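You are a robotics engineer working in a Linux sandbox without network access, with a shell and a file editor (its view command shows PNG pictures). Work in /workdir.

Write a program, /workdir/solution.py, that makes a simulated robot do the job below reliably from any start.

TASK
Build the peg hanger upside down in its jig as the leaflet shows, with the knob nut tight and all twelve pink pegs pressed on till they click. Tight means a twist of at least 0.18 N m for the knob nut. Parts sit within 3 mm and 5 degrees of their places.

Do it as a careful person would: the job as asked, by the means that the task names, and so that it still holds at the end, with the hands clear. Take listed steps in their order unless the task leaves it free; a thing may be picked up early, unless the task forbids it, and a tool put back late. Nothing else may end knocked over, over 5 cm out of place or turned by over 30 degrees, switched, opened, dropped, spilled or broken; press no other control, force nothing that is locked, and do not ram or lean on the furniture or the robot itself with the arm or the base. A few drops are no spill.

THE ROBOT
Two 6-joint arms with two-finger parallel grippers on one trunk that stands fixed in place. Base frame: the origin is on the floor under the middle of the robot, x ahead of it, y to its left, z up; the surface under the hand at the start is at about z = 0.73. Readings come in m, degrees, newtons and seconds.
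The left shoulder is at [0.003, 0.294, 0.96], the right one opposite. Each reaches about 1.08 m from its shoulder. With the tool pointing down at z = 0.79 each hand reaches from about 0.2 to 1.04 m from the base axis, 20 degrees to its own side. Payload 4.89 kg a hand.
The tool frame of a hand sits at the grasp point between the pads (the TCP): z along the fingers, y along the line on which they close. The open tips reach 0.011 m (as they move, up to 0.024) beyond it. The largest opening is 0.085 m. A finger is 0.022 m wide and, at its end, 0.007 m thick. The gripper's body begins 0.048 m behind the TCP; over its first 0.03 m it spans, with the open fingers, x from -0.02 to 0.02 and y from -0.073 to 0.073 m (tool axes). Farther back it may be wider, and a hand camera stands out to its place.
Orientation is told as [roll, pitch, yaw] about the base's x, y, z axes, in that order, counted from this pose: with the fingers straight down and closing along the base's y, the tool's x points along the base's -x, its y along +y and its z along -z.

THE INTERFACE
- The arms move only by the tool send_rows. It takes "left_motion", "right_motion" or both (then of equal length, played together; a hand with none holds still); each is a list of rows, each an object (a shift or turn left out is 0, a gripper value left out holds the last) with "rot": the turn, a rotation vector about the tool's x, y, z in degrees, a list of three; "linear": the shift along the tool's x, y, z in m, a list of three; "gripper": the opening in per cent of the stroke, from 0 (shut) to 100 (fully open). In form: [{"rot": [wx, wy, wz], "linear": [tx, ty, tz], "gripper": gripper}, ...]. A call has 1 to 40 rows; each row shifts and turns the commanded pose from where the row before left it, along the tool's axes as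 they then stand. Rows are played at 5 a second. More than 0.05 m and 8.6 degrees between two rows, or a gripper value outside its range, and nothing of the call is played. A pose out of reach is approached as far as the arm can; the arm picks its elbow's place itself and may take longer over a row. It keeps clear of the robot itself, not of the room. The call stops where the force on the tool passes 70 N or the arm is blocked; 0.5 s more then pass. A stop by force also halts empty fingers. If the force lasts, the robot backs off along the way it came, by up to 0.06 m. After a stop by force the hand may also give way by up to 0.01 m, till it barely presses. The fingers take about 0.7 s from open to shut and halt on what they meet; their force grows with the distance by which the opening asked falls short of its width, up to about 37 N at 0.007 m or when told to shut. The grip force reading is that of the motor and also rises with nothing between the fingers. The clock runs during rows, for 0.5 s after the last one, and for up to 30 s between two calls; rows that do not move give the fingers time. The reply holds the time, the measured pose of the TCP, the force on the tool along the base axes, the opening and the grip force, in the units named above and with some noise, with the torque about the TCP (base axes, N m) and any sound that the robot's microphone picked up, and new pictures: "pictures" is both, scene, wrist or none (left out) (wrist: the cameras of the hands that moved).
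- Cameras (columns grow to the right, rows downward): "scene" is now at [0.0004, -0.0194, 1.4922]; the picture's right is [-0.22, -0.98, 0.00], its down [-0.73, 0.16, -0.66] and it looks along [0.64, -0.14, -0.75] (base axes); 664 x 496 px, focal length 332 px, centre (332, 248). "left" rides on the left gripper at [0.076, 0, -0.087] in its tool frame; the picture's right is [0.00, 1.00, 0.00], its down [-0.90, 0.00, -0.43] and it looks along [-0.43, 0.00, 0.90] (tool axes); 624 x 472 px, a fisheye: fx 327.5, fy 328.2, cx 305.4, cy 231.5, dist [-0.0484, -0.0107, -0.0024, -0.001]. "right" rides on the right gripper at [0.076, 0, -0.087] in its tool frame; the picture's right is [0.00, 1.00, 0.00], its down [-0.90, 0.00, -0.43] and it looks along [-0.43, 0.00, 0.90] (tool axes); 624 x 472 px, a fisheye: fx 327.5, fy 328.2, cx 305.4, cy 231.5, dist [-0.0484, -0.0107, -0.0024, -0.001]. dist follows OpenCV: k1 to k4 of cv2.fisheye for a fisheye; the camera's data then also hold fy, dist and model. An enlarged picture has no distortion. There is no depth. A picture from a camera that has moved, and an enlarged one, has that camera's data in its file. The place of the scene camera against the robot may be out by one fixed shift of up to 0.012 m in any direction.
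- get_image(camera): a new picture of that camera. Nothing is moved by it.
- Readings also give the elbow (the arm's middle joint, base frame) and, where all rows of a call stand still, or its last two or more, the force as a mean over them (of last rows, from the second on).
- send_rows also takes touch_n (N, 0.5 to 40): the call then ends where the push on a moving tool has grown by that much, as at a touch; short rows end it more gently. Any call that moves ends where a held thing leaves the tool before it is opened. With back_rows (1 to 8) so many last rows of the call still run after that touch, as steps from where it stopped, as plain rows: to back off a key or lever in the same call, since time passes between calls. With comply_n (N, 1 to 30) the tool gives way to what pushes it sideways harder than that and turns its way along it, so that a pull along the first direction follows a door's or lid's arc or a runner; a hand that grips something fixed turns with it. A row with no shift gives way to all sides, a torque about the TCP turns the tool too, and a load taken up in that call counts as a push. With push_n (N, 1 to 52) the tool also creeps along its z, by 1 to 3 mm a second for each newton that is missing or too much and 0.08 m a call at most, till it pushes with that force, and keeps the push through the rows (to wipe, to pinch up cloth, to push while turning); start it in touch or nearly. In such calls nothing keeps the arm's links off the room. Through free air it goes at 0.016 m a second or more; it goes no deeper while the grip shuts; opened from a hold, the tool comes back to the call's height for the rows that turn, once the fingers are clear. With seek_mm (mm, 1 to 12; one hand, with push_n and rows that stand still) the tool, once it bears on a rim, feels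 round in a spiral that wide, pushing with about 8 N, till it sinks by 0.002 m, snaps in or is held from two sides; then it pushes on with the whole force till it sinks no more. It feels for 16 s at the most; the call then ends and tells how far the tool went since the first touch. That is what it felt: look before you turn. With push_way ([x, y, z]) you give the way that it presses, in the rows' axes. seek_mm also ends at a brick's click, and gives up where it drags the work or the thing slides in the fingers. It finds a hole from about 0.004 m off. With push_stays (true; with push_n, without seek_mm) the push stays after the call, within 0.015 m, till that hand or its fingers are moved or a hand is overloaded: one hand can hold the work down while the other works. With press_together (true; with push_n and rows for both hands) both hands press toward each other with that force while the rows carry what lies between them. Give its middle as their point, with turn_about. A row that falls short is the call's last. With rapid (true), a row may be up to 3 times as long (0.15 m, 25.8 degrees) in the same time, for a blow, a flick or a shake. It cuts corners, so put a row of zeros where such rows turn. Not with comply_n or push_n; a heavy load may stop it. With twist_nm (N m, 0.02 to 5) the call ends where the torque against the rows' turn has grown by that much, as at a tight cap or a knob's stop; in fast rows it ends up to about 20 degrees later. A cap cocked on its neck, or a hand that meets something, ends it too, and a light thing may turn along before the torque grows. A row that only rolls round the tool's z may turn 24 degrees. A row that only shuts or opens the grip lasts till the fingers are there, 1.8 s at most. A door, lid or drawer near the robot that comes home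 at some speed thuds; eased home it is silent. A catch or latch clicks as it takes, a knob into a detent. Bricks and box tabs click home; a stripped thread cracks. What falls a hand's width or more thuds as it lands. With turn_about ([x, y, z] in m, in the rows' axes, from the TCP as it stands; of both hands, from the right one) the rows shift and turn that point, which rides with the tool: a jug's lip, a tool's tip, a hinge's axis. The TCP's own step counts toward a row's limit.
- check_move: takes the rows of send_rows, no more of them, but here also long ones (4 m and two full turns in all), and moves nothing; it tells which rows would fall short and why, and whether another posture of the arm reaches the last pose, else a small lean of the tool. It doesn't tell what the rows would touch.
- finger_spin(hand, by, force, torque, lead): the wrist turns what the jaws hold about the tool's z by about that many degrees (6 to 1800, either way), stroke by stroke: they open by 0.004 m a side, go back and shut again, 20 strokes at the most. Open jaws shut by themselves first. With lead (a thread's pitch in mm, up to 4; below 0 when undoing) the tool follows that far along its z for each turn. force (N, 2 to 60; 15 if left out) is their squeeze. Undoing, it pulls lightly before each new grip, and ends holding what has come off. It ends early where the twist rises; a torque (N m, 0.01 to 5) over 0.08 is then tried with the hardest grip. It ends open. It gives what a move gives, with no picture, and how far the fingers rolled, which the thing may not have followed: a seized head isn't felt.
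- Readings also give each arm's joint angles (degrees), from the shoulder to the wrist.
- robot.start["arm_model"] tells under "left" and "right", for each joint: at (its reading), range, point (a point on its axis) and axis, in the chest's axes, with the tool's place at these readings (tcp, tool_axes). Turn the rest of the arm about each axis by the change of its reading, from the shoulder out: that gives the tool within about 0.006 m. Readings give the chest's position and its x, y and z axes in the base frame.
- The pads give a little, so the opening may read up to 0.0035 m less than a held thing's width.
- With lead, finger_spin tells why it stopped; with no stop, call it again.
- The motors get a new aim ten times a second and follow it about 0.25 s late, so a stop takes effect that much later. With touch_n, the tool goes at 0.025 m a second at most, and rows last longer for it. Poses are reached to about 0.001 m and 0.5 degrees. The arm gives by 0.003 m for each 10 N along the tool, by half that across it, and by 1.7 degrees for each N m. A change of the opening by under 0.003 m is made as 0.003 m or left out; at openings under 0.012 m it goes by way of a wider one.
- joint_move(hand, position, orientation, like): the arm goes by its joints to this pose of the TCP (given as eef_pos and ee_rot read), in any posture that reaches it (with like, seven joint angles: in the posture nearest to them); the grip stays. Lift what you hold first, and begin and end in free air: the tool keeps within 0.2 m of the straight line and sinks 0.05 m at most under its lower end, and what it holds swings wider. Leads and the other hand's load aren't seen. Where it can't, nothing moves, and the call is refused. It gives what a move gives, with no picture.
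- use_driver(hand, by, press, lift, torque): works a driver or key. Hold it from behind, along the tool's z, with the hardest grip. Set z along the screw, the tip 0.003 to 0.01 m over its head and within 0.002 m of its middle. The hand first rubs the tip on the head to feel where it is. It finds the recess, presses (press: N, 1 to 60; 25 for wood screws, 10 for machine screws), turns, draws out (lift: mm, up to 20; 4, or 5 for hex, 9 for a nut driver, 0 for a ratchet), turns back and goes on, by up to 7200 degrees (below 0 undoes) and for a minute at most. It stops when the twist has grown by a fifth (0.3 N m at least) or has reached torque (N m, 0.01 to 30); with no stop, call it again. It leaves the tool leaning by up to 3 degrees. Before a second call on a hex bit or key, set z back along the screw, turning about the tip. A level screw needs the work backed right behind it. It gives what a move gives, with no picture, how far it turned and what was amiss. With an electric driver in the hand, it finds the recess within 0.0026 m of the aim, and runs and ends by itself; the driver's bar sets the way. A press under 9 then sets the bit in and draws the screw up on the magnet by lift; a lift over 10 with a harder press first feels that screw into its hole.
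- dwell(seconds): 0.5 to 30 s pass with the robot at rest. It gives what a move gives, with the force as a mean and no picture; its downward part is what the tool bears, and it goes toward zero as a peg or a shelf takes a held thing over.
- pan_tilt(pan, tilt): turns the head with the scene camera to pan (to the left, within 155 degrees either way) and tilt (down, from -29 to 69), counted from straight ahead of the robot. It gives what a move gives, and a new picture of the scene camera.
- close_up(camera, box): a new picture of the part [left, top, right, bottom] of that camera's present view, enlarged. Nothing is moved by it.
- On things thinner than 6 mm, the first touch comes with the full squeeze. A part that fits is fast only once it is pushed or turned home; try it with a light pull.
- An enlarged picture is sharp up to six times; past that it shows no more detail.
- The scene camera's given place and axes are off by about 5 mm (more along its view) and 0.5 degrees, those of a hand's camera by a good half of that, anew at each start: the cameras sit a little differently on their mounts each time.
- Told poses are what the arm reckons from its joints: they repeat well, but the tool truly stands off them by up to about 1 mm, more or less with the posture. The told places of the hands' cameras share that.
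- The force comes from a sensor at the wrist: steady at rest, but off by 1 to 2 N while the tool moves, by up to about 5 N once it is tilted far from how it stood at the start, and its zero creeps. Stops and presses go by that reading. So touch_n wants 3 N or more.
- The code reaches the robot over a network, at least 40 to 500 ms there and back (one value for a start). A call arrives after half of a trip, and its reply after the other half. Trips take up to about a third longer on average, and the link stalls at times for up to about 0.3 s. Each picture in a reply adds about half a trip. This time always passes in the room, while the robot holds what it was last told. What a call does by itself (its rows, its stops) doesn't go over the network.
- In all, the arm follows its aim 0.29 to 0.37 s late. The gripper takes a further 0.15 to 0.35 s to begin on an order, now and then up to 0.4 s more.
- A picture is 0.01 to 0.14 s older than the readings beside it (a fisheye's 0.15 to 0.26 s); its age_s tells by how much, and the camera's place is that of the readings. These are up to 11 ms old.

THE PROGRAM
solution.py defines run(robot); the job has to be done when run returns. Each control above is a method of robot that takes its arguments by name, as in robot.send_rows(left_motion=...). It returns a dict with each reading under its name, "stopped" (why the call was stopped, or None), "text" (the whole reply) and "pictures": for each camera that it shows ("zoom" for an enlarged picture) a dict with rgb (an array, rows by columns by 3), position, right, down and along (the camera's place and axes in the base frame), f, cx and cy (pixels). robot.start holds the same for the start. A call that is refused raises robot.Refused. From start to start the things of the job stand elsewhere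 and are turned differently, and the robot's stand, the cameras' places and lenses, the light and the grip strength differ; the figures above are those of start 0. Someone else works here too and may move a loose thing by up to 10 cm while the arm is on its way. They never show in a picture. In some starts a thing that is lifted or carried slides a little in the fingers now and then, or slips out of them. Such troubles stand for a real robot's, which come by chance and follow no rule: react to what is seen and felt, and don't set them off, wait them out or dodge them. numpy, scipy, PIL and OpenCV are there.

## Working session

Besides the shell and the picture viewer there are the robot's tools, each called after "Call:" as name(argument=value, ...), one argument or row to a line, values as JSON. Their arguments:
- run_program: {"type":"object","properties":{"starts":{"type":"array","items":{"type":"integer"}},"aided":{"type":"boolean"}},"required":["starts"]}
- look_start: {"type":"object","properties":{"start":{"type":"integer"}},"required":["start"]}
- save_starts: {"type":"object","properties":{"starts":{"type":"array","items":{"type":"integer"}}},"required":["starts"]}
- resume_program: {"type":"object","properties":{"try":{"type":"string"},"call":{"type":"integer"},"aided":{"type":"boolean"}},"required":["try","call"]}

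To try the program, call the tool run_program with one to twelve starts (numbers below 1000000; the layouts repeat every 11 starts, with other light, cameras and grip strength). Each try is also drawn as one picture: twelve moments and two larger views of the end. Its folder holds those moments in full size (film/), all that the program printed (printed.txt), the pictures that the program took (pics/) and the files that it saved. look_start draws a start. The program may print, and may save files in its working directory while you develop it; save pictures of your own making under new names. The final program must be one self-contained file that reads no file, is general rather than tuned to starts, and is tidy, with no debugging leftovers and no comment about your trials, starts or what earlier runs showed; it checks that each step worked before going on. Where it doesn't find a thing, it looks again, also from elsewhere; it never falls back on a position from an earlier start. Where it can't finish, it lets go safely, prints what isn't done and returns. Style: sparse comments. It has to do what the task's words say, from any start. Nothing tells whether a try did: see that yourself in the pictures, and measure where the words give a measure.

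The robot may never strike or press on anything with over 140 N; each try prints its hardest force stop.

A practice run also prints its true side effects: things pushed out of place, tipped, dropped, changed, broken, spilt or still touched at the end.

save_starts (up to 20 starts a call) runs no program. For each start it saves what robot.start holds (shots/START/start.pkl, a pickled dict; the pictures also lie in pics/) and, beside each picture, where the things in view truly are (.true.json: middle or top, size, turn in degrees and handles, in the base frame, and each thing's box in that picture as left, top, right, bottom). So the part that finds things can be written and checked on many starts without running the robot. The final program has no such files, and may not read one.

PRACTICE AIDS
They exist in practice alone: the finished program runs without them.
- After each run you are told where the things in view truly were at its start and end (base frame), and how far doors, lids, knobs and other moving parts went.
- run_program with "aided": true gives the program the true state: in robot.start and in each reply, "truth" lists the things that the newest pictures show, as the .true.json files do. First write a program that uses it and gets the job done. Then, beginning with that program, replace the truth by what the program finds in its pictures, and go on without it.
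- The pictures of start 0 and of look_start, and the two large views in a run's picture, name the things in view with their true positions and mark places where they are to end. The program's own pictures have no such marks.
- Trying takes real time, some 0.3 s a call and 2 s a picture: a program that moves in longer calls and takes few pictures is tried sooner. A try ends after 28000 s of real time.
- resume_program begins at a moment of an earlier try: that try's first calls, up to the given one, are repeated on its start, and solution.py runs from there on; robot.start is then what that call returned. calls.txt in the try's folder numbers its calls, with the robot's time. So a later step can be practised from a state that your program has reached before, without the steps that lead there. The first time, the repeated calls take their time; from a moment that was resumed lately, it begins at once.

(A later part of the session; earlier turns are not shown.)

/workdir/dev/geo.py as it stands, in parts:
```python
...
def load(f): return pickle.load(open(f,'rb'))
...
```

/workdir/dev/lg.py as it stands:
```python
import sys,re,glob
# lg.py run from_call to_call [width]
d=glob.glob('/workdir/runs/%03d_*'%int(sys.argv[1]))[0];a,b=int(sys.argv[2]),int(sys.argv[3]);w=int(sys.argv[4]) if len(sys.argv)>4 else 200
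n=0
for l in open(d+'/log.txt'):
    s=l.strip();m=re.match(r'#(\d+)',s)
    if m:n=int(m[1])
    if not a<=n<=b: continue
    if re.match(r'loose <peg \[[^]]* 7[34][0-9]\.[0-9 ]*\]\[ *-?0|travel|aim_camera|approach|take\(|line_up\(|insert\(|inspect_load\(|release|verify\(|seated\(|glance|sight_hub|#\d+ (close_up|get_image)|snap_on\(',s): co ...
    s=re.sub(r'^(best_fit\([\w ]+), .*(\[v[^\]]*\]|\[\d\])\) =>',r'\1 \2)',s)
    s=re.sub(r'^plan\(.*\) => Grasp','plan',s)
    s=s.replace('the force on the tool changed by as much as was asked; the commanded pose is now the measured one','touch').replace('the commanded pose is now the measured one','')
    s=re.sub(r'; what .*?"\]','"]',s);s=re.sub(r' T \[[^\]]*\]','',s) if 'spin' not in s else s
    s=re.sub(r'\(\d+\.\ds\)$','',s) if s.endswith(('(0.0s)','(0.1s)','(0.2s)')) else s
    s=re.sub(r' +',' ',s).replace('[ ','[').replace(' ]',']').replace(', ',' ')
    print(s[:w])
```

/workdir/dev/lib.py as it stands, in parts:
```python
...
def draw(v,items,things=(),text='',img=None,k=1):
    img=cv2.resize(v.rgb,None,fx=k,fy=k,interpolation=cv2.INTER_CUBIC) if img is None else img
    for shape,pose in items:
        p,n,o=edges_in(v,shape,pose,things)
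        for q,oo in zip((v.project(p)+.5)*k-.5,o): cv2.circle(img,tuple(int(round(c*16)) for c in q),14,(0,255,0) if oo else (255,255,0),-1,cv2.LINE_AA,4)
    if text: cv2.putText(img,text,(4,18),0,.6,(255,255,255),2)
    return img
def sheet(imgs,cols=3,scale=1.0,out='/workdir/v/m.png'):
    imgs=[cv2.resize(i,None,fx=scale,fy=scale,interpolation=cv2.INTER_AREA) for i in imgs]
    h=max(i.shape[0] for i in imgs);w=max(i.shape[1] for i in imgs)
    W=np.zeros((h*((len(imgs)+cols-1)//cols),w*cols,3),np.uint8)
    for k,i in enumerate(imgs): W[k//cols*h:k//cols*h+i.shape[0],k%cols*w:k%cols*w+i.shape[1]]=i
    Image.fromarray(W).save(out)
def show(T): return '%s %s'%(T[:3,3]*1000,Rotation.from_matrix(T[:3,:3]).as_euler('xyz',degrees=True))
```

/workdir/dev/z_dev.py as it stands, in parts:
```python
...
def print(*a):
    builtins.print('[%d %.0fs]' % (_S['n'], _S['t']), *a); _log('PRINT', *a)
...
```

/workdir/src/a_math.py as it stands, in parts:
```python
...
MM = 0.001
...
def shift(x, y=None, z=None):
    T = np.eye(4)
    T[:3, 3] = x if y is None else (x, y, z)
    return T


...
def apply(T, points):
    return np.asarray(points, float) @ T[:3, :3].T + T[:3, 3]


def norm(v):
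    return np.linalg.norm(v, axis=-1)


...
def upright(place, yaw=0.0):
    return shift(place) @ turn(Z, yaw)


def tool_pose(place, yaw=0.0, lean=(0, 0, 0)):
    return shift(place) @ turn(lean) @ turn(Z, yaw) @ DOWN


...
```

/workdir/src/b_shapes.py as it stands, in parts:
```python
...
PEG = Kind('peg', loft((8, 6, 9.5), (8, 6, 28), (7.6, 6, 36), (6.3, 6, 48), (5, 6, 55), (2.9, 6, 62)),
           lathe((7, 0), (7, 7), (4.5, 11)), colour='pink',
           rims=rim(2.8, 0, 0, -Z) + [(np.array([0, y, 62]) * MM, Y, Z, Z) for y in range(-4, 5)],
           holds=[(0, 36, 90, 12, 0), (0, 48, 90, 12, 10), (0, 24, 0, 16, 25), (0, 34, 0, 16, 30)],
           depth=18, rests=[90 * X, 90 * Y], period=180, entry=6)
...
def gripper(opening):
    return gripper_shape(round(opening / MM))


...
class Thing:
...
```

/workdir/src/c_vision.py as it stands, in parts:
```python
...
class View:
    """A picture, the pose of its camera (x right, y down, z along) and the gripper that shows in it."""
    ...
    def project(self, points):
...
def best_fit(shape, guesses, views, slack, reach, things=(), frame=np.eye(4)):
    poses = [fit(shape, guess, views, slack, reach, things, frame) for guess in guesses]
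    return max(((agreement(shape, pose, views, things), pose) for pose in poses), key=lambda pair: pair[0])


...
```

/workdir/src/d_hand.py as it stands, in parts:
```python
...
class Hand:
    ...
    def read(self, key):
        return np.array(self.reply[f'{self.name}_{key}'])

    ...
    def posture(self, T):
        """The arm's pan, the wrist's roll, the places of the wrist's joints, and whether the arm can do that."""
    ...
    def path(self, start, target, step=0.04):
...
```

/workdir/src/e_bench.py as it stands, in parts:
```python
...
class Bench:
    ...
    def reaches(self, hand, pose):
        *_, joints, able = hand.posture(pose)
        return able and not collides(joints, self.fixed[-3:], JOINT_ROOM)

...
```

```bash
cd /workdir && python3 dev/lg.py 14 328 413 200
```

```text
best_fit(peg [v328]) [0.9533 [399.9 -209.9 818.9][-0. 0.2 -149.7]] 
seated => True 
off [-0.4 0.4 -0.][0. -0. -0.5]
verify => True 
fit_part([<peg [519.4 -277.8 820.7][0. 0. -90.]>])
plan(right <peg [639.3 -480.1 739.4][0.2 0.2 -90.1]> tool [639.2 -478. 781.5][0.2 -20. -90.2] lean 20 open 0.030000000000000002 aside [0. 0. 22.] -> seat [520. -277.4 820.7][0. 0. -89.8]) 
#329 r 15 t 897.1 [0.6389 -0.4778 0.8441] [0.2 -19.9 -90.1] F [-0.28 -1.39 -0.19] w 0.0297 0.0
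best_fit(peg [v330]) [0.9452 [639.3 -480.1 738.9][-0. 0. -89.9]] 
plan(right <peg [639.3 -480.1 738.9][-0. 0. -89.9]> tool [639.3 -477.9 781.][-0. -20. -89.9] lean 20 open 0.030000000000000002 aside [0. 0. 22.] -> seat [520. -277.4 820.7][0. 0. -89.8]) 
#331 r 1 t 898.6 [0.6388 -0.4776 0.8341] [0.1 -19.9 -90.1] F [-0.3 -1.1 0.5] w 0.0297 0.1
#332 r 8 {'touch_n': 6} t 901.8 [0.6394 -0.4777 0.7815] [0.0 -20.2 -89.8] F [-0.4 -1.4 0.6] w 0.0297 0.1
#333 r 1 t 903.2 [0.6394 -0.4777 0.7815] [0.0 -20.2 -89.8] F [-0.4 -1.3 0.4] w 0.0119 37.1
#334 r 3 t 904.6 [0.6394 -0.4777 0.8026] [0.0 -20.2 -89.8] F [-0.5 -1.6 -0.1] w 0.0119 36.7
#335 r 12 t 907.9 [0.5195 -0.2751 0.8855] [0.0 -20.3 -89.8] F [-0.63 -0.95 0.01] w 0.0119 36.8
best_fit(peg [v336]) [0.5575 [519.4 -277.8 842.1][-0.1 0.8 -89.9]] 
best_fit(peg [v336]) [0.7356 [519.5 -275. 841.][-0.1 14.3 -90.2]] (0.5s)
load <peg [15.6 -0. 41.7][179.7 -34.6 -179.6]> world [519.5 -275. 841.][-0.1 14.3 -90.2]
line_up => [520.1 -266.5 863.8][179.9 34.6 90.5] (0.7s)
#337 r 3 t 910.3 [0.5199 -0.2663 0.878] [0.1 -34.7 -89.5] F [-0.3 -2.1 -0.1] w 0.0119 36.8
#338 r 10 {'touch_n': 5} t 912.5 [0.52 -0.2671 0.8686] [0.1 -34.6 -89.6] F [-0.3 -1.9 1.3] w 0.0119 36.3 STOP ["stopped in row 8 (right hand): the force on the tool changed by as much as was asked; th
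#339 r 12 {'push_n': 28 'push_way': [0.57 -0.0 0.82]} t 915.7 [0.5204 -0.2662 0.8681] [0.2 -35.4 -89.7] F [-5.35 -4.48 25.19] w 0.0119 36.6
#340 r 12 {'push_n': 48 'push_way': [0.58 -0.0 0.82] 'seek_mm': 3} t 921.3 [0.5182 -0.2655 0.8633] [3.1 -32.9 -89.8] F [-1.61 -3.07 13.51] w 0.0119 36.6 STOP ['the right tool went since the first touc
snap_on => True 
#341 r 1 t 922.7 [0.5183 -0.2657 0.8622] [3.1 -32.9 -89.8] F [-1.06 -1.68 1.28] w 0.0238 0.0
#342 r 6 t 924.8 [0.5181 -0.2655 0.9281] [3.1 -32.9 -89.8] F [-0.54 -1.82 0.38] w 0.0238 0.0
best_fit(peg [v343]) [0.6609 [519.1 -274. 821.][1.6 -0.5 -92.6]] 
seated => False 
off [0.5 -0.9 -0.][-0. -0. -0.2]
#344 r 18 t 929.6 [0.5247 -0.3447 0.9651] [-15.6 -3.2 -151.0] F [-1.09 -0.03 -0.11] w 0.0238 0.2
best_fit(peg [v343 v345]) [0.4508 [519.5 -276.1 820.8][2.4 0.8 -94.]] 
seated => False 
off [0.5 -0.9 -0.][-0. -0. -0.2]
#346 r 9 t 932.7 [0.4111 -0.3373 0.9306] [-0.4 29.8 -151.7] F [-1.6 -0.57 0.74] w 0.0238 0.1
best_fit(peg [v343 v345 v347]) [0.3846 [519.4 -276. 820.5][2.1 -0.3 -93.3]] 
seated => False 
off [0.5 -0.9 -0.][-0. -0. -0.2]
verify => False (0.5s)
! fit_part Setback('the peg does not sit in its place')
PRINT Trying again: the peg does not sit in its place.
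recover(peg)
survey([411.1 -337.3 728.7])
#348 r 38 t 941.6 [0.3603 -0.2115 0.9583] [-8.1 15.0 87.4] F [-0.52 -1.18 0.26] w 0.0238 0.1
#350 r 8 t 944.4 [0.3654 -0.3477 0.9747] [-1.2 -0.9 90.0] F [-0.64 -0.56 -0.12] w 0.0238 0.1
#352 r 8 t 947.1 [0.4948 -0.2828 0.9698] [9.1 3.8 92.1] F [-0.55 -0.72 -0.12] w 0.0238 0.1
find_standing([v349 v351 v353] [411.1 -337.3 728.7])
find_lying([v349 v351 v353] peg)
best_fit(peg [v349 v351 v353]) [0.7841 [521. -277.2 820.6][-12. 0.6 20.]] (1.2s)
best_fit(peg [v349 v351 v353]) [0.6199 [519.8 -268.7 809.3][0.2 0.1 -177.9]] (0.4s)
best_fit(peg [v349 v351 v353]) [0.902 [520.8 -277.5 821.5][-2.3 12.7 93.1]] (1.1s)
best_fit(peg [v349 v351 v353]) [0.6998 [519.3 -273.1 808.6][0.6 -0.5 -79.9]] (0.4s)
best_fit(peg [v349 v351 v353]) [0.4329 [871.4 -208.4 721.8][2.1 83.5 -170.3]] (1.1s)
best_fit(peg [v349 v351 v353]) [0.3478 [848.4 -212.3 728.7][0.4 -0. -174.2]] (0.3s)
best_fit(peg [v349 v351 v353]) [0.5308 [876.8 -171.7 731.][87.5 10.6 -71.7]] (0.9s)
best_fit(peg [v349 v351 v353]) [0.2532 [822.8 -193.3 729.1][0.1 -0. 27.5]] (0.3s)
best_fit(peg [v349 v351 v353]) [0.5127 [825.2 -189.1 735.3][-34.5 83.2 -19.1]] (0.9s)
best_fit(peg [v349 v351 v353]) [0.2682 [877.4 -173.3 728.7][0. 0. 28.8]] (0.3s)
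best_fit(peg [v349 v351 v353]) [0.5398 [805.4 -165.2 751.3][-23.1 17.3 165.1]] (1.0s)
best_fit(peg [v349 v351 v353]) [0.404 [809.4 -170. 728.7][-0. 0. 29.9]] (0.3s)
loose <peg [520.8 -277.5 821.5][-2.3 12.7 93.1]>
fit_part([<peg [519.4 -277.8 820.7][0. 0. -90.]>])
plan(right <peg [520.8 -277.5 821.5][-2.3 12.7 93.1]> tool [518.7 -269.7 863.1][2.3 0. -86.4] lean 2 open 0.030000000000000002 aside [0. 0. 22.] -> seat [520.2 -277.4 820.7][0. 0. -89.8]) 
study(right <peg [520.8 -277.5 821.5][-2.3 12.7 93.1]>)
#354 r 8 t 958.8 [0.4533 -0.2241 0.9599] [-18.9 1.4 88.1] F [-1.07 -0.57 1.23] w 0.0238 0.1
#356 r 7 t 961.4 [0.5213 -0.2818 0.9707] [0.3 -10.0 88.4] F [-1.22 0.18 0.19] w 0.0238 0.1
#358 r 8 t 964.2 [0.5864 -0.2237 0.9596] [18.7 1.5 91.8] F [-0.56 -0.66 0.18] w 0.0238 0.1
best_fit(peg [v355 v357 v359]) [0.9111 [520.3 -277.1 822.3][-2.2 12.3 92.]] (1.0s)
best_fit(peg [v355 v357 v359]) [0.5123 [518.4 -269.8 820.2][-0.5 0.1 94.9]] (0.3s)
study => 0.9111 (1.6s)
plan(right <peg [520.3 -277.1 822.3][-2.2 12.3 92.]> tool [518.3 -269.5 863.9][2.2 0. -87.5] lean 2 open 0.030000000000000002 aside [0. 0. 22.] -> seat [520.2 -277.4 820.7][0. 0. -89.8]) 
#360 r 29 t 973.0 [0.5184 -0.2693 0.9258] [2.0 0.0 -87.6] F [-0.44 -0.51 0.53] w 0.0297 0.1
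best_fit(peg [v361]) [0.9359 [520.4 -276.8 822.2][-2.3 12.3 91.6]] 
plan(right <peg [520.4 -276.8 822.2][-2.3 12.3 91.6]> tool [518.5 -269.2 863.8][2.3 -0. -87.9] lean 2 open 0.030000000000000002 aside [0. 0. 22.] -> seat [520.2 -277.4 820.7][-0. -0. 90.2]) 
#362 r 1 t 974.5 [0.5186 -0.2694 0.9156] [2.2 -0.1 -87.9] F [-1.0 -0.5 0.5] w 0.0297 0.1
#363 r 7 {'touch_n': 6} t 977.6 [0.5187 -0.2694 0.864] [2.3 -0.1 -87.9] F [-0.7 -0.6 0.4] w 0.0297 0.2
#364 r 1 t 979.2 [0.5186 -0.2694 0.864] [2.2 -0.1 -87.9] F [-0.9 -0.75 0.63] w 0.0119 36.4
#365 r 3 t 980.7 [0.5185 -0.269 0.886] [2.2 -0.1 -87.9] F [-0.9 -0.3 -1.6] w 0.0119 36.7
#366 r 6 t 982.7 [0.5205 -0.2789 0.8852] [0.1 12.3 -89.7] F [-1.22 -0.33 -1.07] w 0.0119 36.7
best_fit(peg [v367]) [0.8766 [520.6 -277.5 842.5][0. -0.4 90.3]] 
load <peg [-7.7 0. 42.][-179.9 -11.9 0.]> world [520.6 -277.5 842.5][0. -0.4 90.3]
line_up => [521.2 -278.4 863.4][179.9 -11.9 90.6] 
#368 r 2 t 984.3 [0.521 -0.2786 0.8776] [0.0 12.0 -89.3] F [-1.8 0.0 0.2] w 0.0119 36.3
#369 r 10 {'touch_n': 5} t 986.9 [0.5204 -0.2784 0.8649] [0.0 12.0 -89.4] F [-1.9 -0.4 1.6] w 0.0119 36.5 STOP ["stopped in row 9 (right hand): the force on the tool changed by as much as was asked; t
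#370 r 12 {'push_n': 28 'push_way': [-0.21 0.0 0.98]} t 990.1 [0.5209 -0.2785 0.863] [-0.1 12.1 -89.3] F [-9.36 0.13 22.88] w 0.0119 36.5
#371 r 12 {'push_n': 48 'push_way': [-0.21 0.0 0.98] 'seek_mm': 3} t 1007.2 [0.5169 -0.2776 0.8634] [3.2 11.0 -93.1] F [-2.23 -1.0 6.25] w 0.0119 36.9 ['the right tool went since the first touch: [-0.
snap_on => False 
#372 r 4 t 1008.8 [0.5162 -0.2765 0.8754] [3.1 11.0 -93.2] F [-0.9 1.2 -3.0] w 0.0119 36.9
#373 r 5 t 1010.7 [0.5212 -0.2787 0.8864] [0.1 11.5 -89.4] F [-1.4 -0.23 -1.68] w 0.0119 37.0
best_fit(peg [v374]) [0.8792 [521.2 -277.8 843.9][-0. 0.9 90.5]] 
load <peg [-7.6 -0.1 41.8][-179.9 -12.4 0.]> world [521.2 -277.8 843.9][-0. 0.9 90.5]
line_up => [522.3 -278.8 863.1][179.9 -12.4 90.7] 
#375 r 3 t 1012.6 [0.5222 -0.2795 0.8782] [0.4 12.4 -89.1] F [-1.6 -0.5 0.4] w 0.0119 36.7
#376 r 10 {'touch_n': 5} t 1014.8 [0.5232 -0.2794 0.8701] [0.3 12.3 -89.2] F [-1.1 -0.5 1.3] w 0.0119 36.7 STOP ["stopped in row 8 (right hand): the force on the tool changed by as much as was asked; 
#377 r 12 {'push_n': 38 'push_way': [-0.21 -0.01 0.98]} t 1018.1 [0.5236 -0.2817 0.8665] [0.9 12.3 -89.0] F [-6.8 -4.19 30.12] w 0.0119 36.9
#378 r 12 {'push_n': 48 'push_way': [-0.21 -0.02 0.98] 'seek_mm': 3} t 1026.7 [0.5208 -0.2837 0.854] [-0.1 13.2 -90.6] F [-1.51 -0.79 19.7] w 0.0119 36.6 STOP ['the right tool went since the first tou
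snap_on => False 
#379 r 4 t 1028.3 [0.5216 -0.2842 0.8695] [0.0 13.2 -90.6] F [-1.4 0.2 -1.9] w 0.0119 36.6
#380 r 5 t 1030.1 [0.5217 -0.2782 0.8855] [0.0 12.4 -89.2] F [-1.08 -0.78 -1.3] w 0.0119 36.8
best_fit(peg [v381]) [0.5727 [521.6 -277. 844.4][0.1 0.3 90.8]] 
best_fit(peg [v381]) [0.844 [521.6 -277. 848.8][0.2 -5.2 90.8]] (0.4s)
load <peg [-6.7 -0.1 36.1][-179.8 -7.2 0.]> world [521.6 -277. 848.8][0.2 -5.2 90.8]
line_up => [522.3 -275.1 857.3][179.8 -7.2 91.1] (0.5s)
#382 r 4 t 1032.5 [0.5223 -0.2751 0.8717] [0.3 7.4 -89.2] F [-1.0 -0.8 -0.3] w 0.0119 36.8
#383 r 10 {'touch_n': 5} t 1035.2 [0.5219 -0.2755 0.86] [0.3 7.4 -89.1] F [-1.1 0.7 1.3] w 0.0119 37.5 STOP ["stopped in row 10 (right hand): the force on the tool changed by as much as was asked; the
#384 r 12 {'push_n': 48 'push_way': [-0.13 -0.01 0.99]} t 1038.4 [0.5214 -0.2762 0.8538] [0.0 7.3 -89.1] F [-13.02 -3.18 37.11] w 0.0119 37.0
#385 r 12 {'push_n': 48 'push_way': [-0.13 -0.0 0.99] 'seek_mm': 3} t 1055.5 [0.5177 -0.2773 0.8531] [4.4 5.9 -88.3] F [-1.61 -0.09 6.93] w 0.0119 37.5 ['the right tool went since the first touch: [-0
snap_on => False 
#386 r 4 t 1057.1 [0.516 -0.2765 0.8646] [4.2 5.8 -88.3] F [0.0 7.6 -3.8] w 0.0119 37.1
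! insert Setback('the peg did not go on')
! fit_part Setback('the peg did not go on')
PRINT Trying again: the peg did not go on.
recover(peg)
put_aside(right)
set_down(right [421.2 141.7 728.7][0. 0. 150.])
#387 r 19 t 1062.0 [0.418 0.1403 0.7774] [-0.5 7.5 -30.0] F [-0.46 -0.25 0.19] w 0.0119 37.5 ['heard: pop'] {'heard': 'pop'}
best_fit(peg [v388]) [0.8345 [419.3 139.1 741.1][0.7 -0.9 150.]] 
load <peg [-6.5 -0.1 35.8][-179.8 -6.6 0.]> world [419.3 139.1 741.1][0.7 -0.9 150.]
#389 r 11 {'touch_n': 4} t 1065.0 [0.4193 0.1431 0.7609] [0.4 6.6 -29.9] F [-0.4 -0.2 1.1] w 0.0119 36.3 STOP ["stopped in row 10 (right hand): the force on the tool changed by as much as was asked; t
#390 r 1 t 1066.4 [0.4192 0.143 0.7609] [0.4 6.6 -29.9] F [-0.16 -0.32 0.49] w 0.0241 0.1
#391 r 6 t 1068.5 [0.419 0.1437 0.8315] [0.4 6.6 -29.9] F [-0.58 -0.47 0.14] w 0.0241 0.1
survey([419. 143.7 728.7])
park(right)
#392 r 25 t 1074.4 [0.4184 -0.399 1.1313] [-0.1 -0.1 -0.2] F [-0.74 -0.7 0.4] w 0.0241 0.0
#393 l 21 t 1079.5 [0.5022 0.0723 0.9683] [-9.8 5.6 -92.3] F [0.56 -0.4 0.15] w 0.0281 0.1
#395 l 8 t 1082.2 [0.3874 0.1577 0.9743] [0.2 0.1 -90.2] F [0.15 0.25 0.42] w 0.0281 0.0
#397 l 8 t 1085.0 [0.3586 0.0236 0.959] [9.2 13.9 -87.4] F [0.83 -0.85 0.68] w 0.0281 0.1
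loose <peg [421.2 141.7 728.7][0. 0. 150.]>
fit_part([<peg [519.4 -277.8 820.7][0. 0. -90.]>])
plan(left <peg [421.2 141.7 728.7][0. 0. 150.]> tool [421.2 141.7 771.2][0. 0. -30.] lean 0 open 0.030000000000000002 aside [0. 0. 22.] -> seat [522.3 -277.3 820.7][-0. -0. 91.]) 
#399 l 17 t 1089.7 [0.4214 0.1414 0.8342] [0.2 0.0 -30.1] F [0.53 0.03 0.17] w 0.0307 0.0
best_fit(peg [v400]) [0.9334 [420.1 143.2 728.9][0.1 -0.1 149.9]] 
plan(left <peg [420.1 143.2 728.9][0.1 -0.1 149.9]> tool [420.2 143.2 771.4][-0.1 0. -30.1] lean 0 open 0.030000000000000002 aside [0. 0. 22.] -> seat [522.3 -277.3 820.7][-0. -0. 91.]) 
#401 l 1 t 1091.2 [0.4206 0.1428 0.8243] [-0.3 -0.1 -30.1] F [0.5 0.4 1.1] w 0.0307 0.1
#402 l 8 {'touch_n': 6} t 1094.3 [0.4208 0.1425 0.7722] [-0.3 -0.1 -30.1] F [0.3 0.3 0.4] w 0.0307 0.0
#403 l 1 t 1095.9 [0.4208 0.1425 0.7722] [-0.3 -0.1 -30.1] F [-0.06 0.24 0.27] w 0.0119 36.8
#404 l 3 t 1097.4 [0.4202 0.1426 0.7944] [-0.3 -0.1 -30.1] F [0.1 0.3 0.1] w 0.0119 36.5
#405 l 19 t 1102.1 [0.5225 -0.2779 0.8856] [0.0 -0.2 -88.9] F [0.26 -0.14 0.22] w 0.0119 37.3
best_fit(peg [v406]) [0.8379 [522.4 -277. 840.1][0. 0.4 91.1]] 
load <peg [0.9 0. 44.6][-180. -0.2 -0.]> world [522.4 -277. 840.1][0. 0.4 91.1]
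line_up => [521.9 -278.5 865.3][180. -0.2 90.7] 
#407 l 2 t 1103.7 [0.5222 -0.2792 0.8806] [0.1 0.3 -89.4] F [0.3 0.3 0.3] w 0.0119 36.6
#408 l 10 {'touch_n': 5} t 1105.9 [0.522 -0.2794 0.8725] [0.1 0.3 -89.4] F [0.6 -0.1 1.2] w 0.0119 36.0 STOP ["stopped in row 8 (left hand): the force on the tool changed by as much as was asked; the 
#409 l 12 {'push_n': 28 'push_way': [-0.01 -0.0 1.0]} t 1109.1 [0.5224 -0.2798 0.8723] [0.2 0.1 -89.3] F [-2.21 4.14 24.16] w 0.0119 37.1
#410 l 12 {'push_n': 48 'push_way': [-0.0 -0.0 1.0] 'seek_mm': 3} t 1116.3 [0.5195 -0.2788 0.8665] [1.5 -1.0 -89.4] F [-1.1 1.02 12.18] w 0.0119 37.1 STOP ['the left tool went since the first touch: [
snap_on => True 
#411 l 1 t 1117.8 [0.5196 -0.2788 0.866] [1.5 -1.0 -89.4] F [-0.48 0.35 0.87] w 0.0241 0.1
#412 l 6 t 1119.8 [0.5195 -0.2786 0.9284] [1.5 -1.0 -89.4] F [0.03 0.25 -0.08] w 0.0241 0.1
best_fit(peg [v413]) [0.9463 [520.4 -278.2 820.4][0.4 0.2 -89.3]] 
seated => True 
off [0.6 -1.8 -0.][0. 0. 0.1]
verify => True 
park(left)
! travel Setback('the left hand has no clear way')
! park Setback('the left hand has no clear way')
PRINT Not finished: the left hand has no clear way.
PRINT end cpu 91
```

```bash
cd /workdir && grep -h "#34[0-2] \|#37[18] \|#385 \|#254 " runs/014_start0/log.txt | cut -c150-600; cat >> dev/lib.py <<'EOF'
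_SHAPES={k:v for k,v in globals().items() if isinstance(v,Shape)}
class _U(pickle.Unpickler):
    def persistent_load(s,k): return None if k=='robot' else globals()[k.replace('class ','')]
def rundir(r): return glob.glob('/workdir/runs/%03d_*'%r)[0]
def view(r,n):
    d=_U(open(rundir(r)+'/v%03d.pkl'%n,'rb')).load();p=dict(d['picture'],rgb=np.array(Image.open(rundir(r)+'/v%03d.png'%n)))
    v=View(p,d['pose'],[Thing(gripper(d['width']),d['tool'])] if d['tool'] is not None else []);v.tool=d['tool'];v.truth=d['truth'];v.id=n;return v
def job(r,n):
    f=[f for f in sorted(glob.glob(rundir(r)+'/job*.pkl'),key=lambda f:int(f.split('job')[-1][:-4])) if int(f.split('job')[-1][:-4])<=n][-1];return _U(open(f,'rb')).load()
EOF
cat > /tmp/t.py <<'EOF'
exec(open('/workdir/dev/lib.py').read())
sheet([draw(view(14,n),[],text=str(n)) for n in (236,250,265,336,343,367,374,381,413)],3,0.7)
EOF
python3 /tmp/t.py
```

```text
12.71] T [0.12, 0.06, 0.03] w 0.0119 36.6 STOP ['the right tool went since the first touch: [-0.0016, 0.0035, -0.0056]', 'heard: snap', 'stopped in row 12 (right hand): it sank and bears again, or is held from two sides; the commanded pose is now the measured one'] {'heard': 'snap'}
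 13.51] T [0.23, 0.03, 0.04] w 0.0119 36.6 STOP ['the right tool went since the first touch: [-0.002, 0.0008, -0.005]', 'heard: snap', 'stopped in row 12 (right hand): it sank and bears again, or is held from two sides; the commanded pose is now the measured one'] {'heard': 'snap'}


6.25] T [0.02, -0.09, 0.01] w 0.0119 36.9  ['the right tool went since the first touch: [-0.0039, 0.0009, 0.0004]'] 
9, 19.7] T [0.0, -0.1, -0.01] w 0.0119 36.6 STOP ['the right tool went since the first touch: [-0.0027, -0.002, -0.0122]', 'stopped in row 12 (right hand): it sank and bears again, or is held from two sides; the commanded pose is now the measured one'] 
 6.93] T [0.29, -0.15, 0.0] w 0.0119 37.5  ['the right tool went since the first touch: [-0.0037, -0.001, -0.0007]'] 
```

View /workdir/v/m.png

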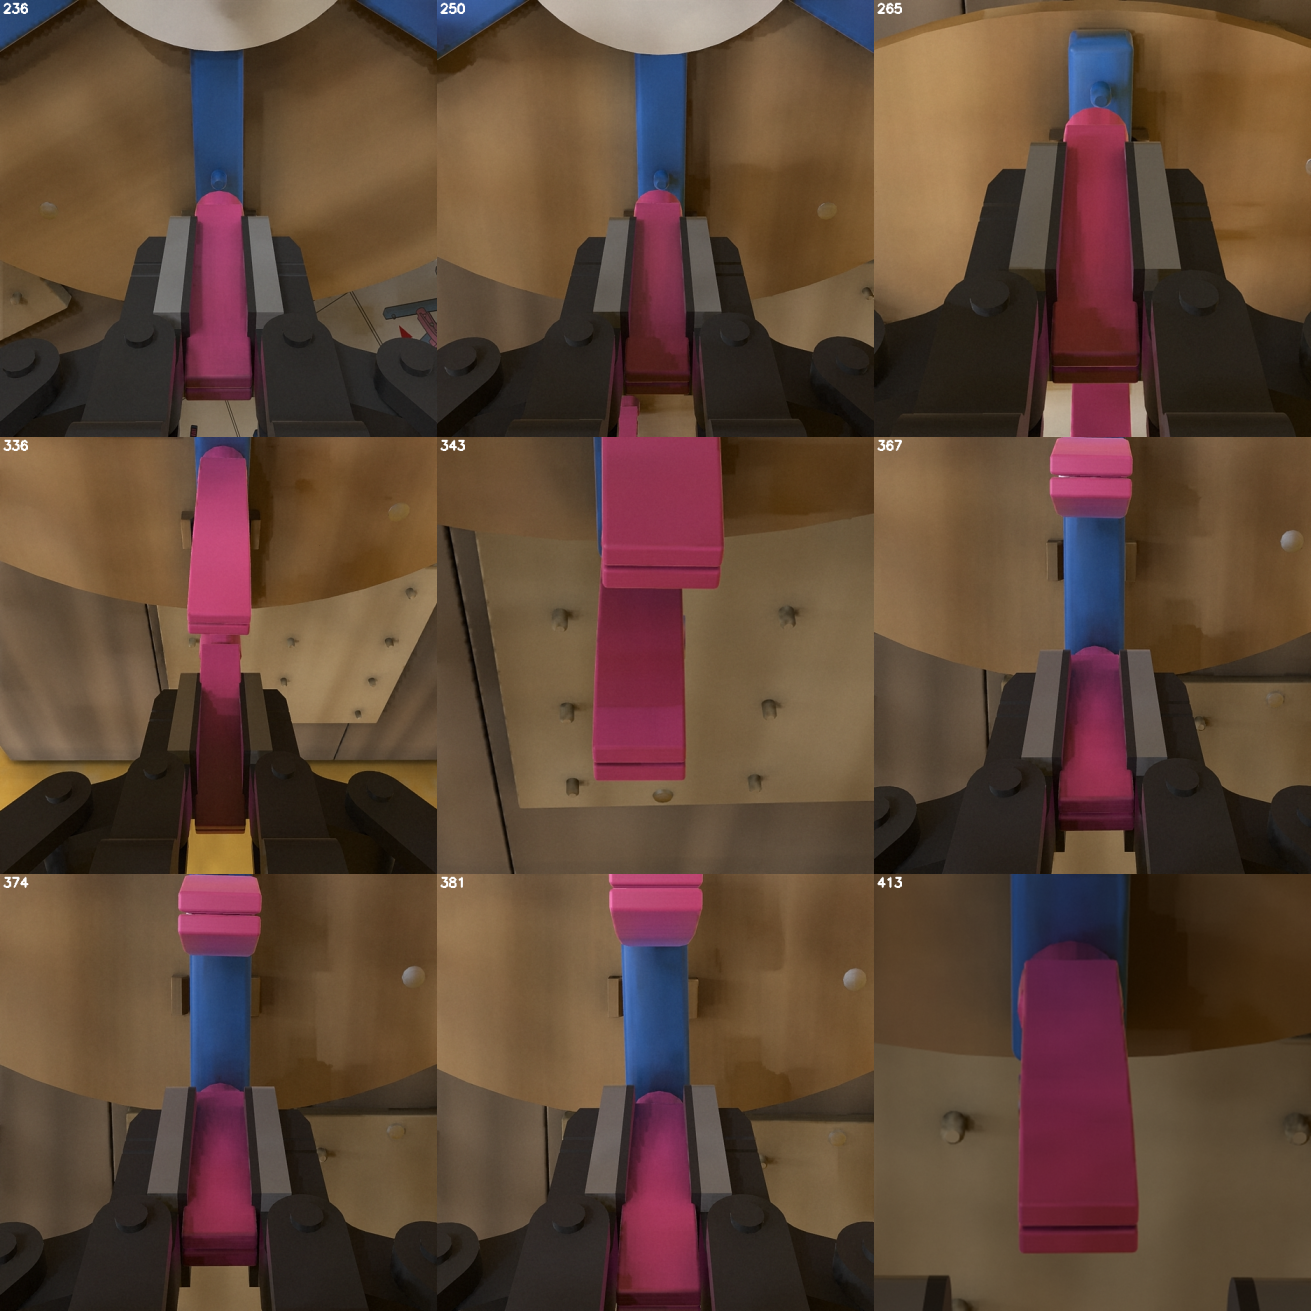

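```bash
cd /workdir && cat > /tmp/t.py <<'EOF'
exec(open('/workdir/dev/lib.py').read())
ims=[]
for n in (180,194,208,222,236,250,265,279,293,308,322,336,343,257,271,300):
    v=view(14,n)
    t=min((t for t in v.truth if 'peg' in t['name']),key=lambda t:norm(np.array(t['centre'])[:2]-v.tool[:2,3]))
    print(n,t['centre'],t['yaw'],t['tilt'],t['foot_top_z'],'rel',(np.array(t['centre'])-v.tool[:3,3])*1000)
for n in (250,265,293):
    v=view(14,n)
    t=min((t for t in v.truth if 'peg' in t['name']),key=lambda t:norm(np.array(t['centre'])[:2]-v.tool[:2,3]))
    P=upright(np.array(t['centre'])-[0.0005,-0.0003,0.0323],t['yaw'])
    s,P=best_fit(PEG,[P],[v],(1,1,1,.1,.1,.1),0);print(s,show(P))
    px=v.project(apply(P,PEG.corners));lo=px.min(0).astype(int)-25;hi=px.max(0).astype(int)+25
    k=800/(hi[1]-lo[1]);im=draw(v,[(PEG,P)],k=k);ims.append(im[int(lo[1]*k):int(hi[1]*k),int(lo[0]*k):int(hi[0]*k)])
for n in (355,):
    v=view(14,n);P=shift(0.5203,-0.2771,0.8223);P[:3,:3]=Rotation.from_euler('xyz',[-2.2,12.3,92],degrees=True).as_matrix()
    ims.append(draw(v,[(PEG,P)],k=1.3)[:,150:650])
sheet(ims,4)
EOF
python3 /tmp/t.py
```

```text
180 [0.519, -0.051, 0.875] -90.0 0 [0.844, 0.906] rel [ 0.2 -0.3 -9.9]
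194 [0.444, -0.095, 0.875] -30.0 0 [0.844, 0.906] rel [  1.   -0.5 -10.9]
208 [0.444, -0.095, 0.853] -29.0 0 [0.822, 0.884] rel [ -0.3  89.3 -32.2]
222 [0.597, -0.097, 0.876] 30.0 1 [0.844, 0.907] rel [ 0.2 -0.1 -9.2]
236 [0.597, -0.184, 0.875] -30.0 0 [0.844, 0.907] rel [  0.9  -0.5 -10.1]
250 [0.597, -0.184, 0.853] -29.0 0 [0.822, 0.884] rel [ 78.2  43.8 -32.8]
265 [0.519, -0.002, 0.875] -89.0 0 [0.844, 0.906] rel [ 0.7 -0.2 -9.5]
279 [0.401, -0.071, 0.874] -29.0 0 [0.843, 0.905] rel [  1.   -0.1 -12.2]
293 [0.597, -0.096, 0.853] 31.0 0 [0.822, 0.884] rel [-40.8 -24.7 -33.5]
308 [0.64, -0.209, 0.876] -29.0 0 [0.845, 0.907] rel [ 1.3 -1.4 -9.4]
322 [0.401, -0.209, 0.876] -150.0 0 [0.845, 0.907] rel [ -1.4  -1.1 -10.1]
336 [0.597, -0.184, 0.853] -29.0 0 [0.822, 0.884] rel [ 77.5  91.1 -32.5]
343 [0.596, -0.184, 0.853] -30.0 0 [0.822, 0.884] rel [ 77.9  81.5 -75.1]
257 [0.597, -0.184, 0.853] -30.0 0 [0.822, 0.884] rel [ 78.1  46.5 -77.8]
271 [0.521, -0.005, 0.854] -90.0 6 [0.822, 0.885] rel [  1.1   2.5 -63.5]
300 [0.597, -0.096, 0.853] 30.0 0 [0.822, 0.884] rel [-42.3 -25.1 -69.3]
0.0 [ 596.5 -183.7  820.7] [  0.   0. -29.]
0.6132178868897596 [518.23  -1.62 841.79] [ -0.02  -0.02 -89.  ]
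0.9525469528544056 [596.29 -95.27 820.76] [ 0.    0.04 31.  ]Traceback (most recent call last):
  File "/tmp/t.py", line 17, in <module>
    sheet(ims,4)
    ~~~~~^^^^^^^
  File "<string>", line 19, in sheet
cv2.error: OpenCV(4.12.0) /io/opencv/modules/imgproc/src/resize.cpp:4208: error: (-215:Assertion failed) !ssize.empty() in function 'resize'
```

View /workdir/v/m.png

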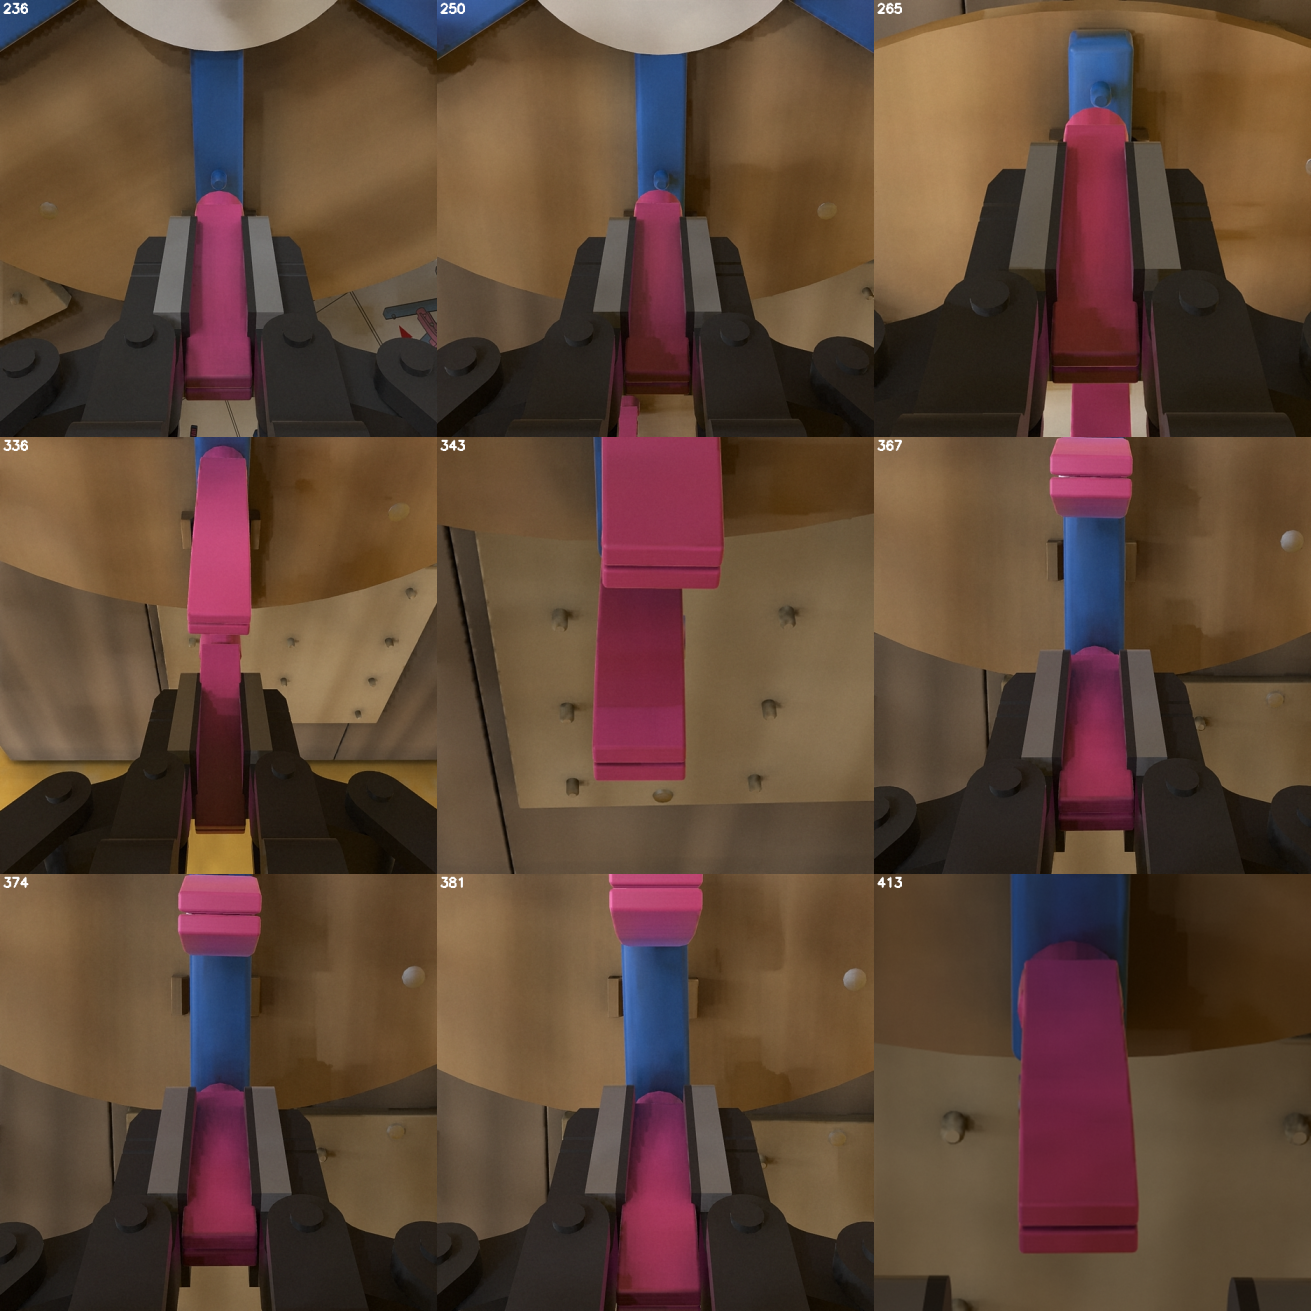

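```bash
cd /workdir && cat >> dev/lib.py <<'EOF'
def crop(v,items,H=700,m=25,things=(),text=''):
    px=np.vstack([v.project(apply(P,s.corners)) for s,P in items]);lo=np.maximum(px.min(0).astype(int)-m,0);hi=px.max(0).astype(int)+m
    k=min(H/max(hi-lo),6);im=draw(v,items,things,k=k)[int(lo[1]*k):int(hi[1]*k),int(lo[0]*k):int(hi[0]*k)].copy()
    if text: cv2.putText(im,text,(4,18),0,.6,(255,255,255),2)
    return im
def pose(p,e):
    P=shift(np.array(p)*MM);P[:3,:3]=Rotation.from_euler('xyz',e,degrees=True).as_matrix();return P
EOF
cat > /tmp/t.py <<'EOF'
exec(open('/workdir/dev/lib.py').read())
ims=[]
for n,P in ((265,pose([518.23,-1.62,841.79],[0,0,-89])),(236,pose([596,-183.6,842.7],[.1,.1,149.9])),(355,pose([520.3,-277.1,822.3],[-2.2,12.3,92])),(400,pose([420.1,143.2,728.9],[.1,-.1,149.9]))):
    ims.append(crop(view(14,n),[(PEG,P)],750))
sheet(ims,4)
EOF
python3 /tmp/t.py
```

```text
(no output)
```

View /workdir/v/m.png

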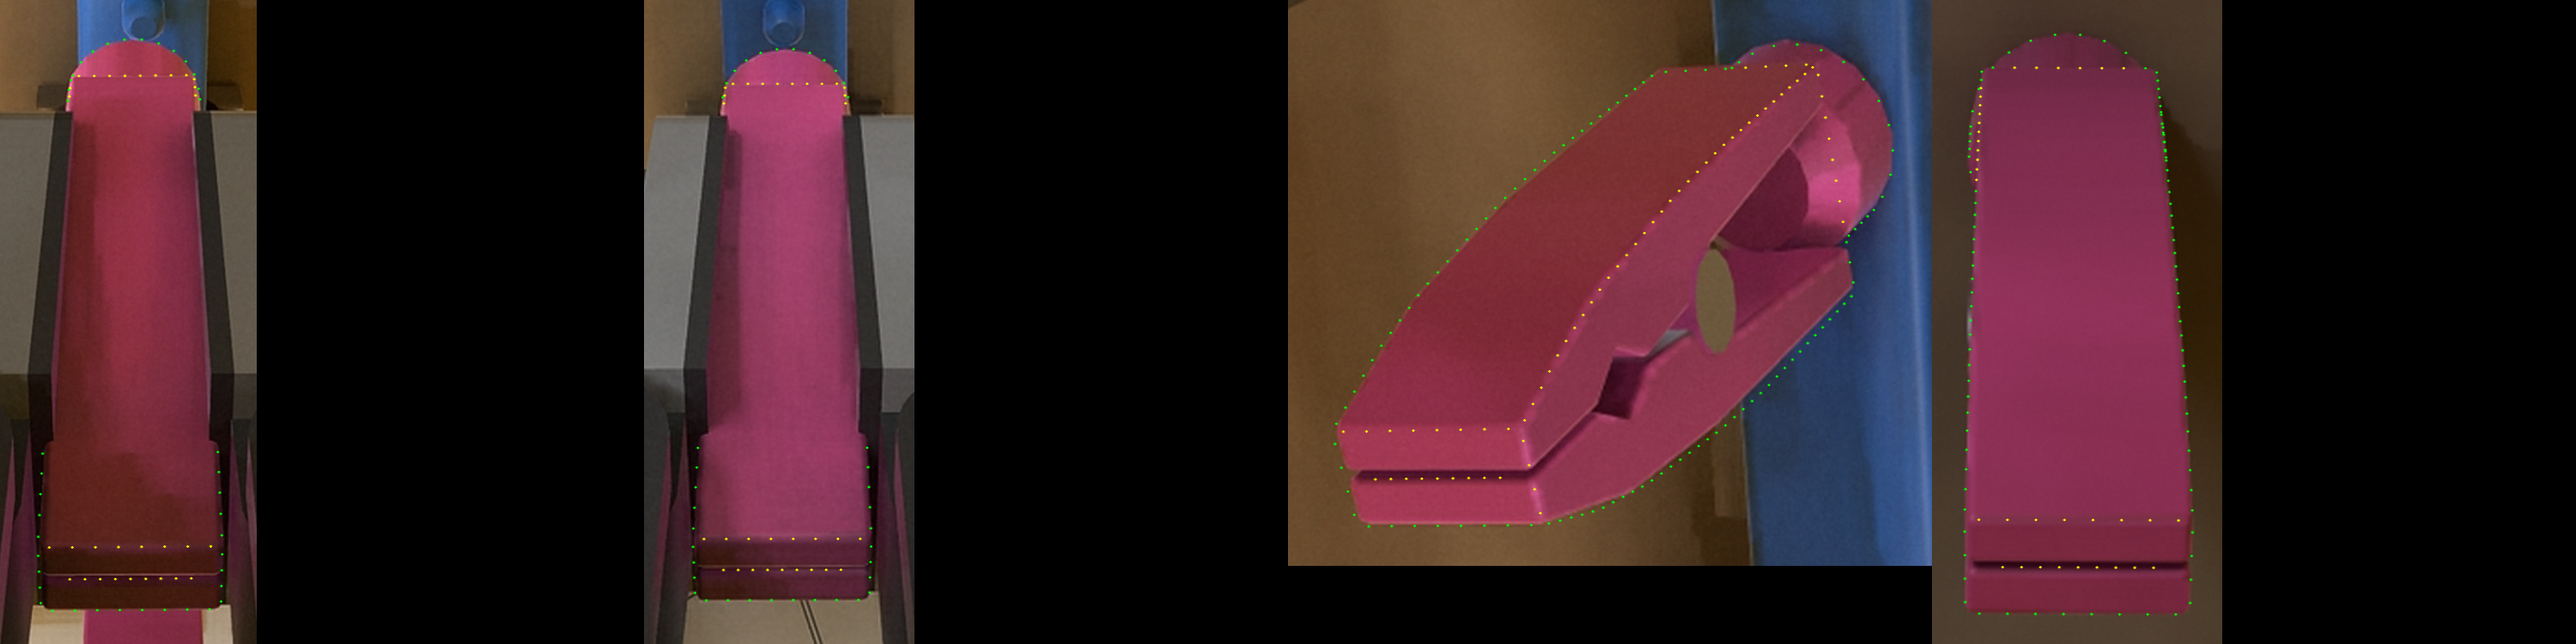

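```bash
cd /workdir && cat > /tmp/t.py <<'EOF'
exec(open('/workdir/dev/lib.py').read())
j=job(14,413);h=j.left
start=tool_pose((0.5195,-0.2786,1.1287),-89.4);goal=tool_pose((0.42,0.4,1.1287))
print(j.end,h.base)
for p in [start]+h.path(start,goal,0.06):
    pan,roll,joints,able=h.posture(p);print(show(p),round(pan),round(roll),norm(joints[2]-h.base),able,j.reaches(h,p))
EOF
python3 /tmp/t.py; cat dev/kin.py | head -40
```

```text
0.4660000000000001 [0.06 0.42 0.96]
[ 519.5 -278.6 1128.7] [180.    0.   90.6] -47 42 0.8335625272484873 False False
[ 511.21 -222.05 1128.7 ] [180.     0.    98.05] -45 37 0.788599478699821 True True
[ 502.92 -165.5  1128.7 ] [180.    0.  105.5] -42 32 0.745206929730012 True True
[ 494.62 -108.95 1128.7 ] [180.     0.   112.95] -39 28 0.7036507196785656 True True
[ 486.33  -52.4  1128.7 ] [180.    0.  120.4] -36 24 0.6642414004310129 True True
[ 478.04    4.15 1128.7 ] [-180.      0.    127.85] -32 20 0.6273360550044633 True True
[ 469.75   60.7  1128.7 ] [180.    0.  135.3] -27 18 0.5933352561021666 True True
[ 461.46  117.25 1128.7 ] [-180.      0.    142.75] -22 16 0.5626718399935349 True True
[ 453.17  173.8  1128.7 ] [180.    0.  150.2] -15 15 0.5357879148364224 True True
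[ 444.87  230.35 1128.7 ] [180.     0.   157.65] -8 14 0.5130982614805532 True True
[ 436.58  286.9  1128.7 ] [180.    0.  165.1] 0 15 0.4949439175577477 True True
[ 428.29  343.45 1128.7 ] [180.     0.   172.55] 9 17 0.4815500561780294 True True
[ 420.   400.  1128.7] [180.   0. 180.] 19 19 0.4730125920430867 True True
from geo import *
from scipy.spatial.transform import Rotation as Rot
from scipy.optimize import least_squares
np.set_printoptions(precision=4,suppress=True,linewidth=200)
R0=np.diag([-1.,1.,-1.])
def ori(yaw=0,pitch=0,roll=0):
    return Rot.from_euler('xyz',[roll,pitch,yaw],degrees=True).as_matrix()@R0
AM=load('/workdir/shots/0/start.pkl')['arm_model']
J=[0,1,3,4,5,6]
def fk(h,q,AM=AM):
    m=AM[h];R=np.eye(3);t=np.array([0,0,.96]);pts=[];ax=[]
    for j,a in zip(J,q):
        p=np.array(m['point'][j]);w=np.array(m['axis'][j])
        pts.append(R@p+t);ax.append(R@w)
        Q=Rot.from_rotvec(w*(a-m['at'][j]),degrees=True).as_matrix()
        t=t+R@(p-Q@p);R=R@Q
    return R@m['tcp']+t,R@np.array(m['tool_axes']).T,np.array(pts),np.array(ax)
def ik(h,p,R):
    def f(q):
        a,B,_,_=fk(h,q);return np.r_[a-p,Rot.from_matrix(B.T@R).as_rotvec()*.2]
    s=least_squares(f,np.array(AM[h]['at'])[J]);return s.x,np.linalg.norm(s.fun)
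if __name__=='__main__':
    for h in AM: print(h,*fk(h,[0,0,90,90,90,0]),sep='\n')
    for p,R in [([0.4207,-0.4515,0.8782],ori(.4,14.6,.2)),([.374,-.518,.76],ori()),([.34,-.497,.76],ori()),([.442,-.495,.76],ori()),([.64,-.481,.78],ori()),([.64,-.435,.78],ori()),([.5,-.481,.78],ori()),([.5,-.435,.78],ori()),([0.4958,-0.438,1.0531],ori()),([0.5318,-0.4097,0.8885],ori(0,25.7)),([0.4512,-0.3997,0.886],ori(0,-34.4)),([0.3589,-0.4918,0.8302],ori(0,-12.9)),([.328,-.412,.787],ori()),([.339,-.472,.76],ori())]:
        q,e=ik('right',np.array(p),R);_,_,P,A=fk('right',q);print(p,q.round(1),'w1',P[3],'w2',P[4],'w3',P[5])
    R='../runs/007_start0/'
    a=load(R+'wall0.pkl');print('table',onz(a,[(181,260),(300,260),(535,254),(120,120)],.73))
    a=load(R+'wall1.pkl');print('table',onz(a,[(778-664,268),(300,271),(535,265)],.73),onz(a,[(858-664,22),(1127-664,34),(890-664,219),(1100-664,217)],.74))
    a=load(R+'room1.pkl');print('skirt',onz(a,[(170,486),(400,487),(600,488)],0.02))
    a=load(R+'room2.pkl');print('skirt',onz(a,[(272,490),(490,205)],0.02))
    a=load(R+'room0.pkl');b=load('../runs/003_start0/leaf_r.pkl')
    f=lambda u,v:(623-u,471-(v-624))
    print('leaf',tri([(a,(8,308)),(b,f(123,747))]),tri([(a,(89,411)),(b,f(168,995))]),tri([(a,(226,301)),(b,f(479,941))]))
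```

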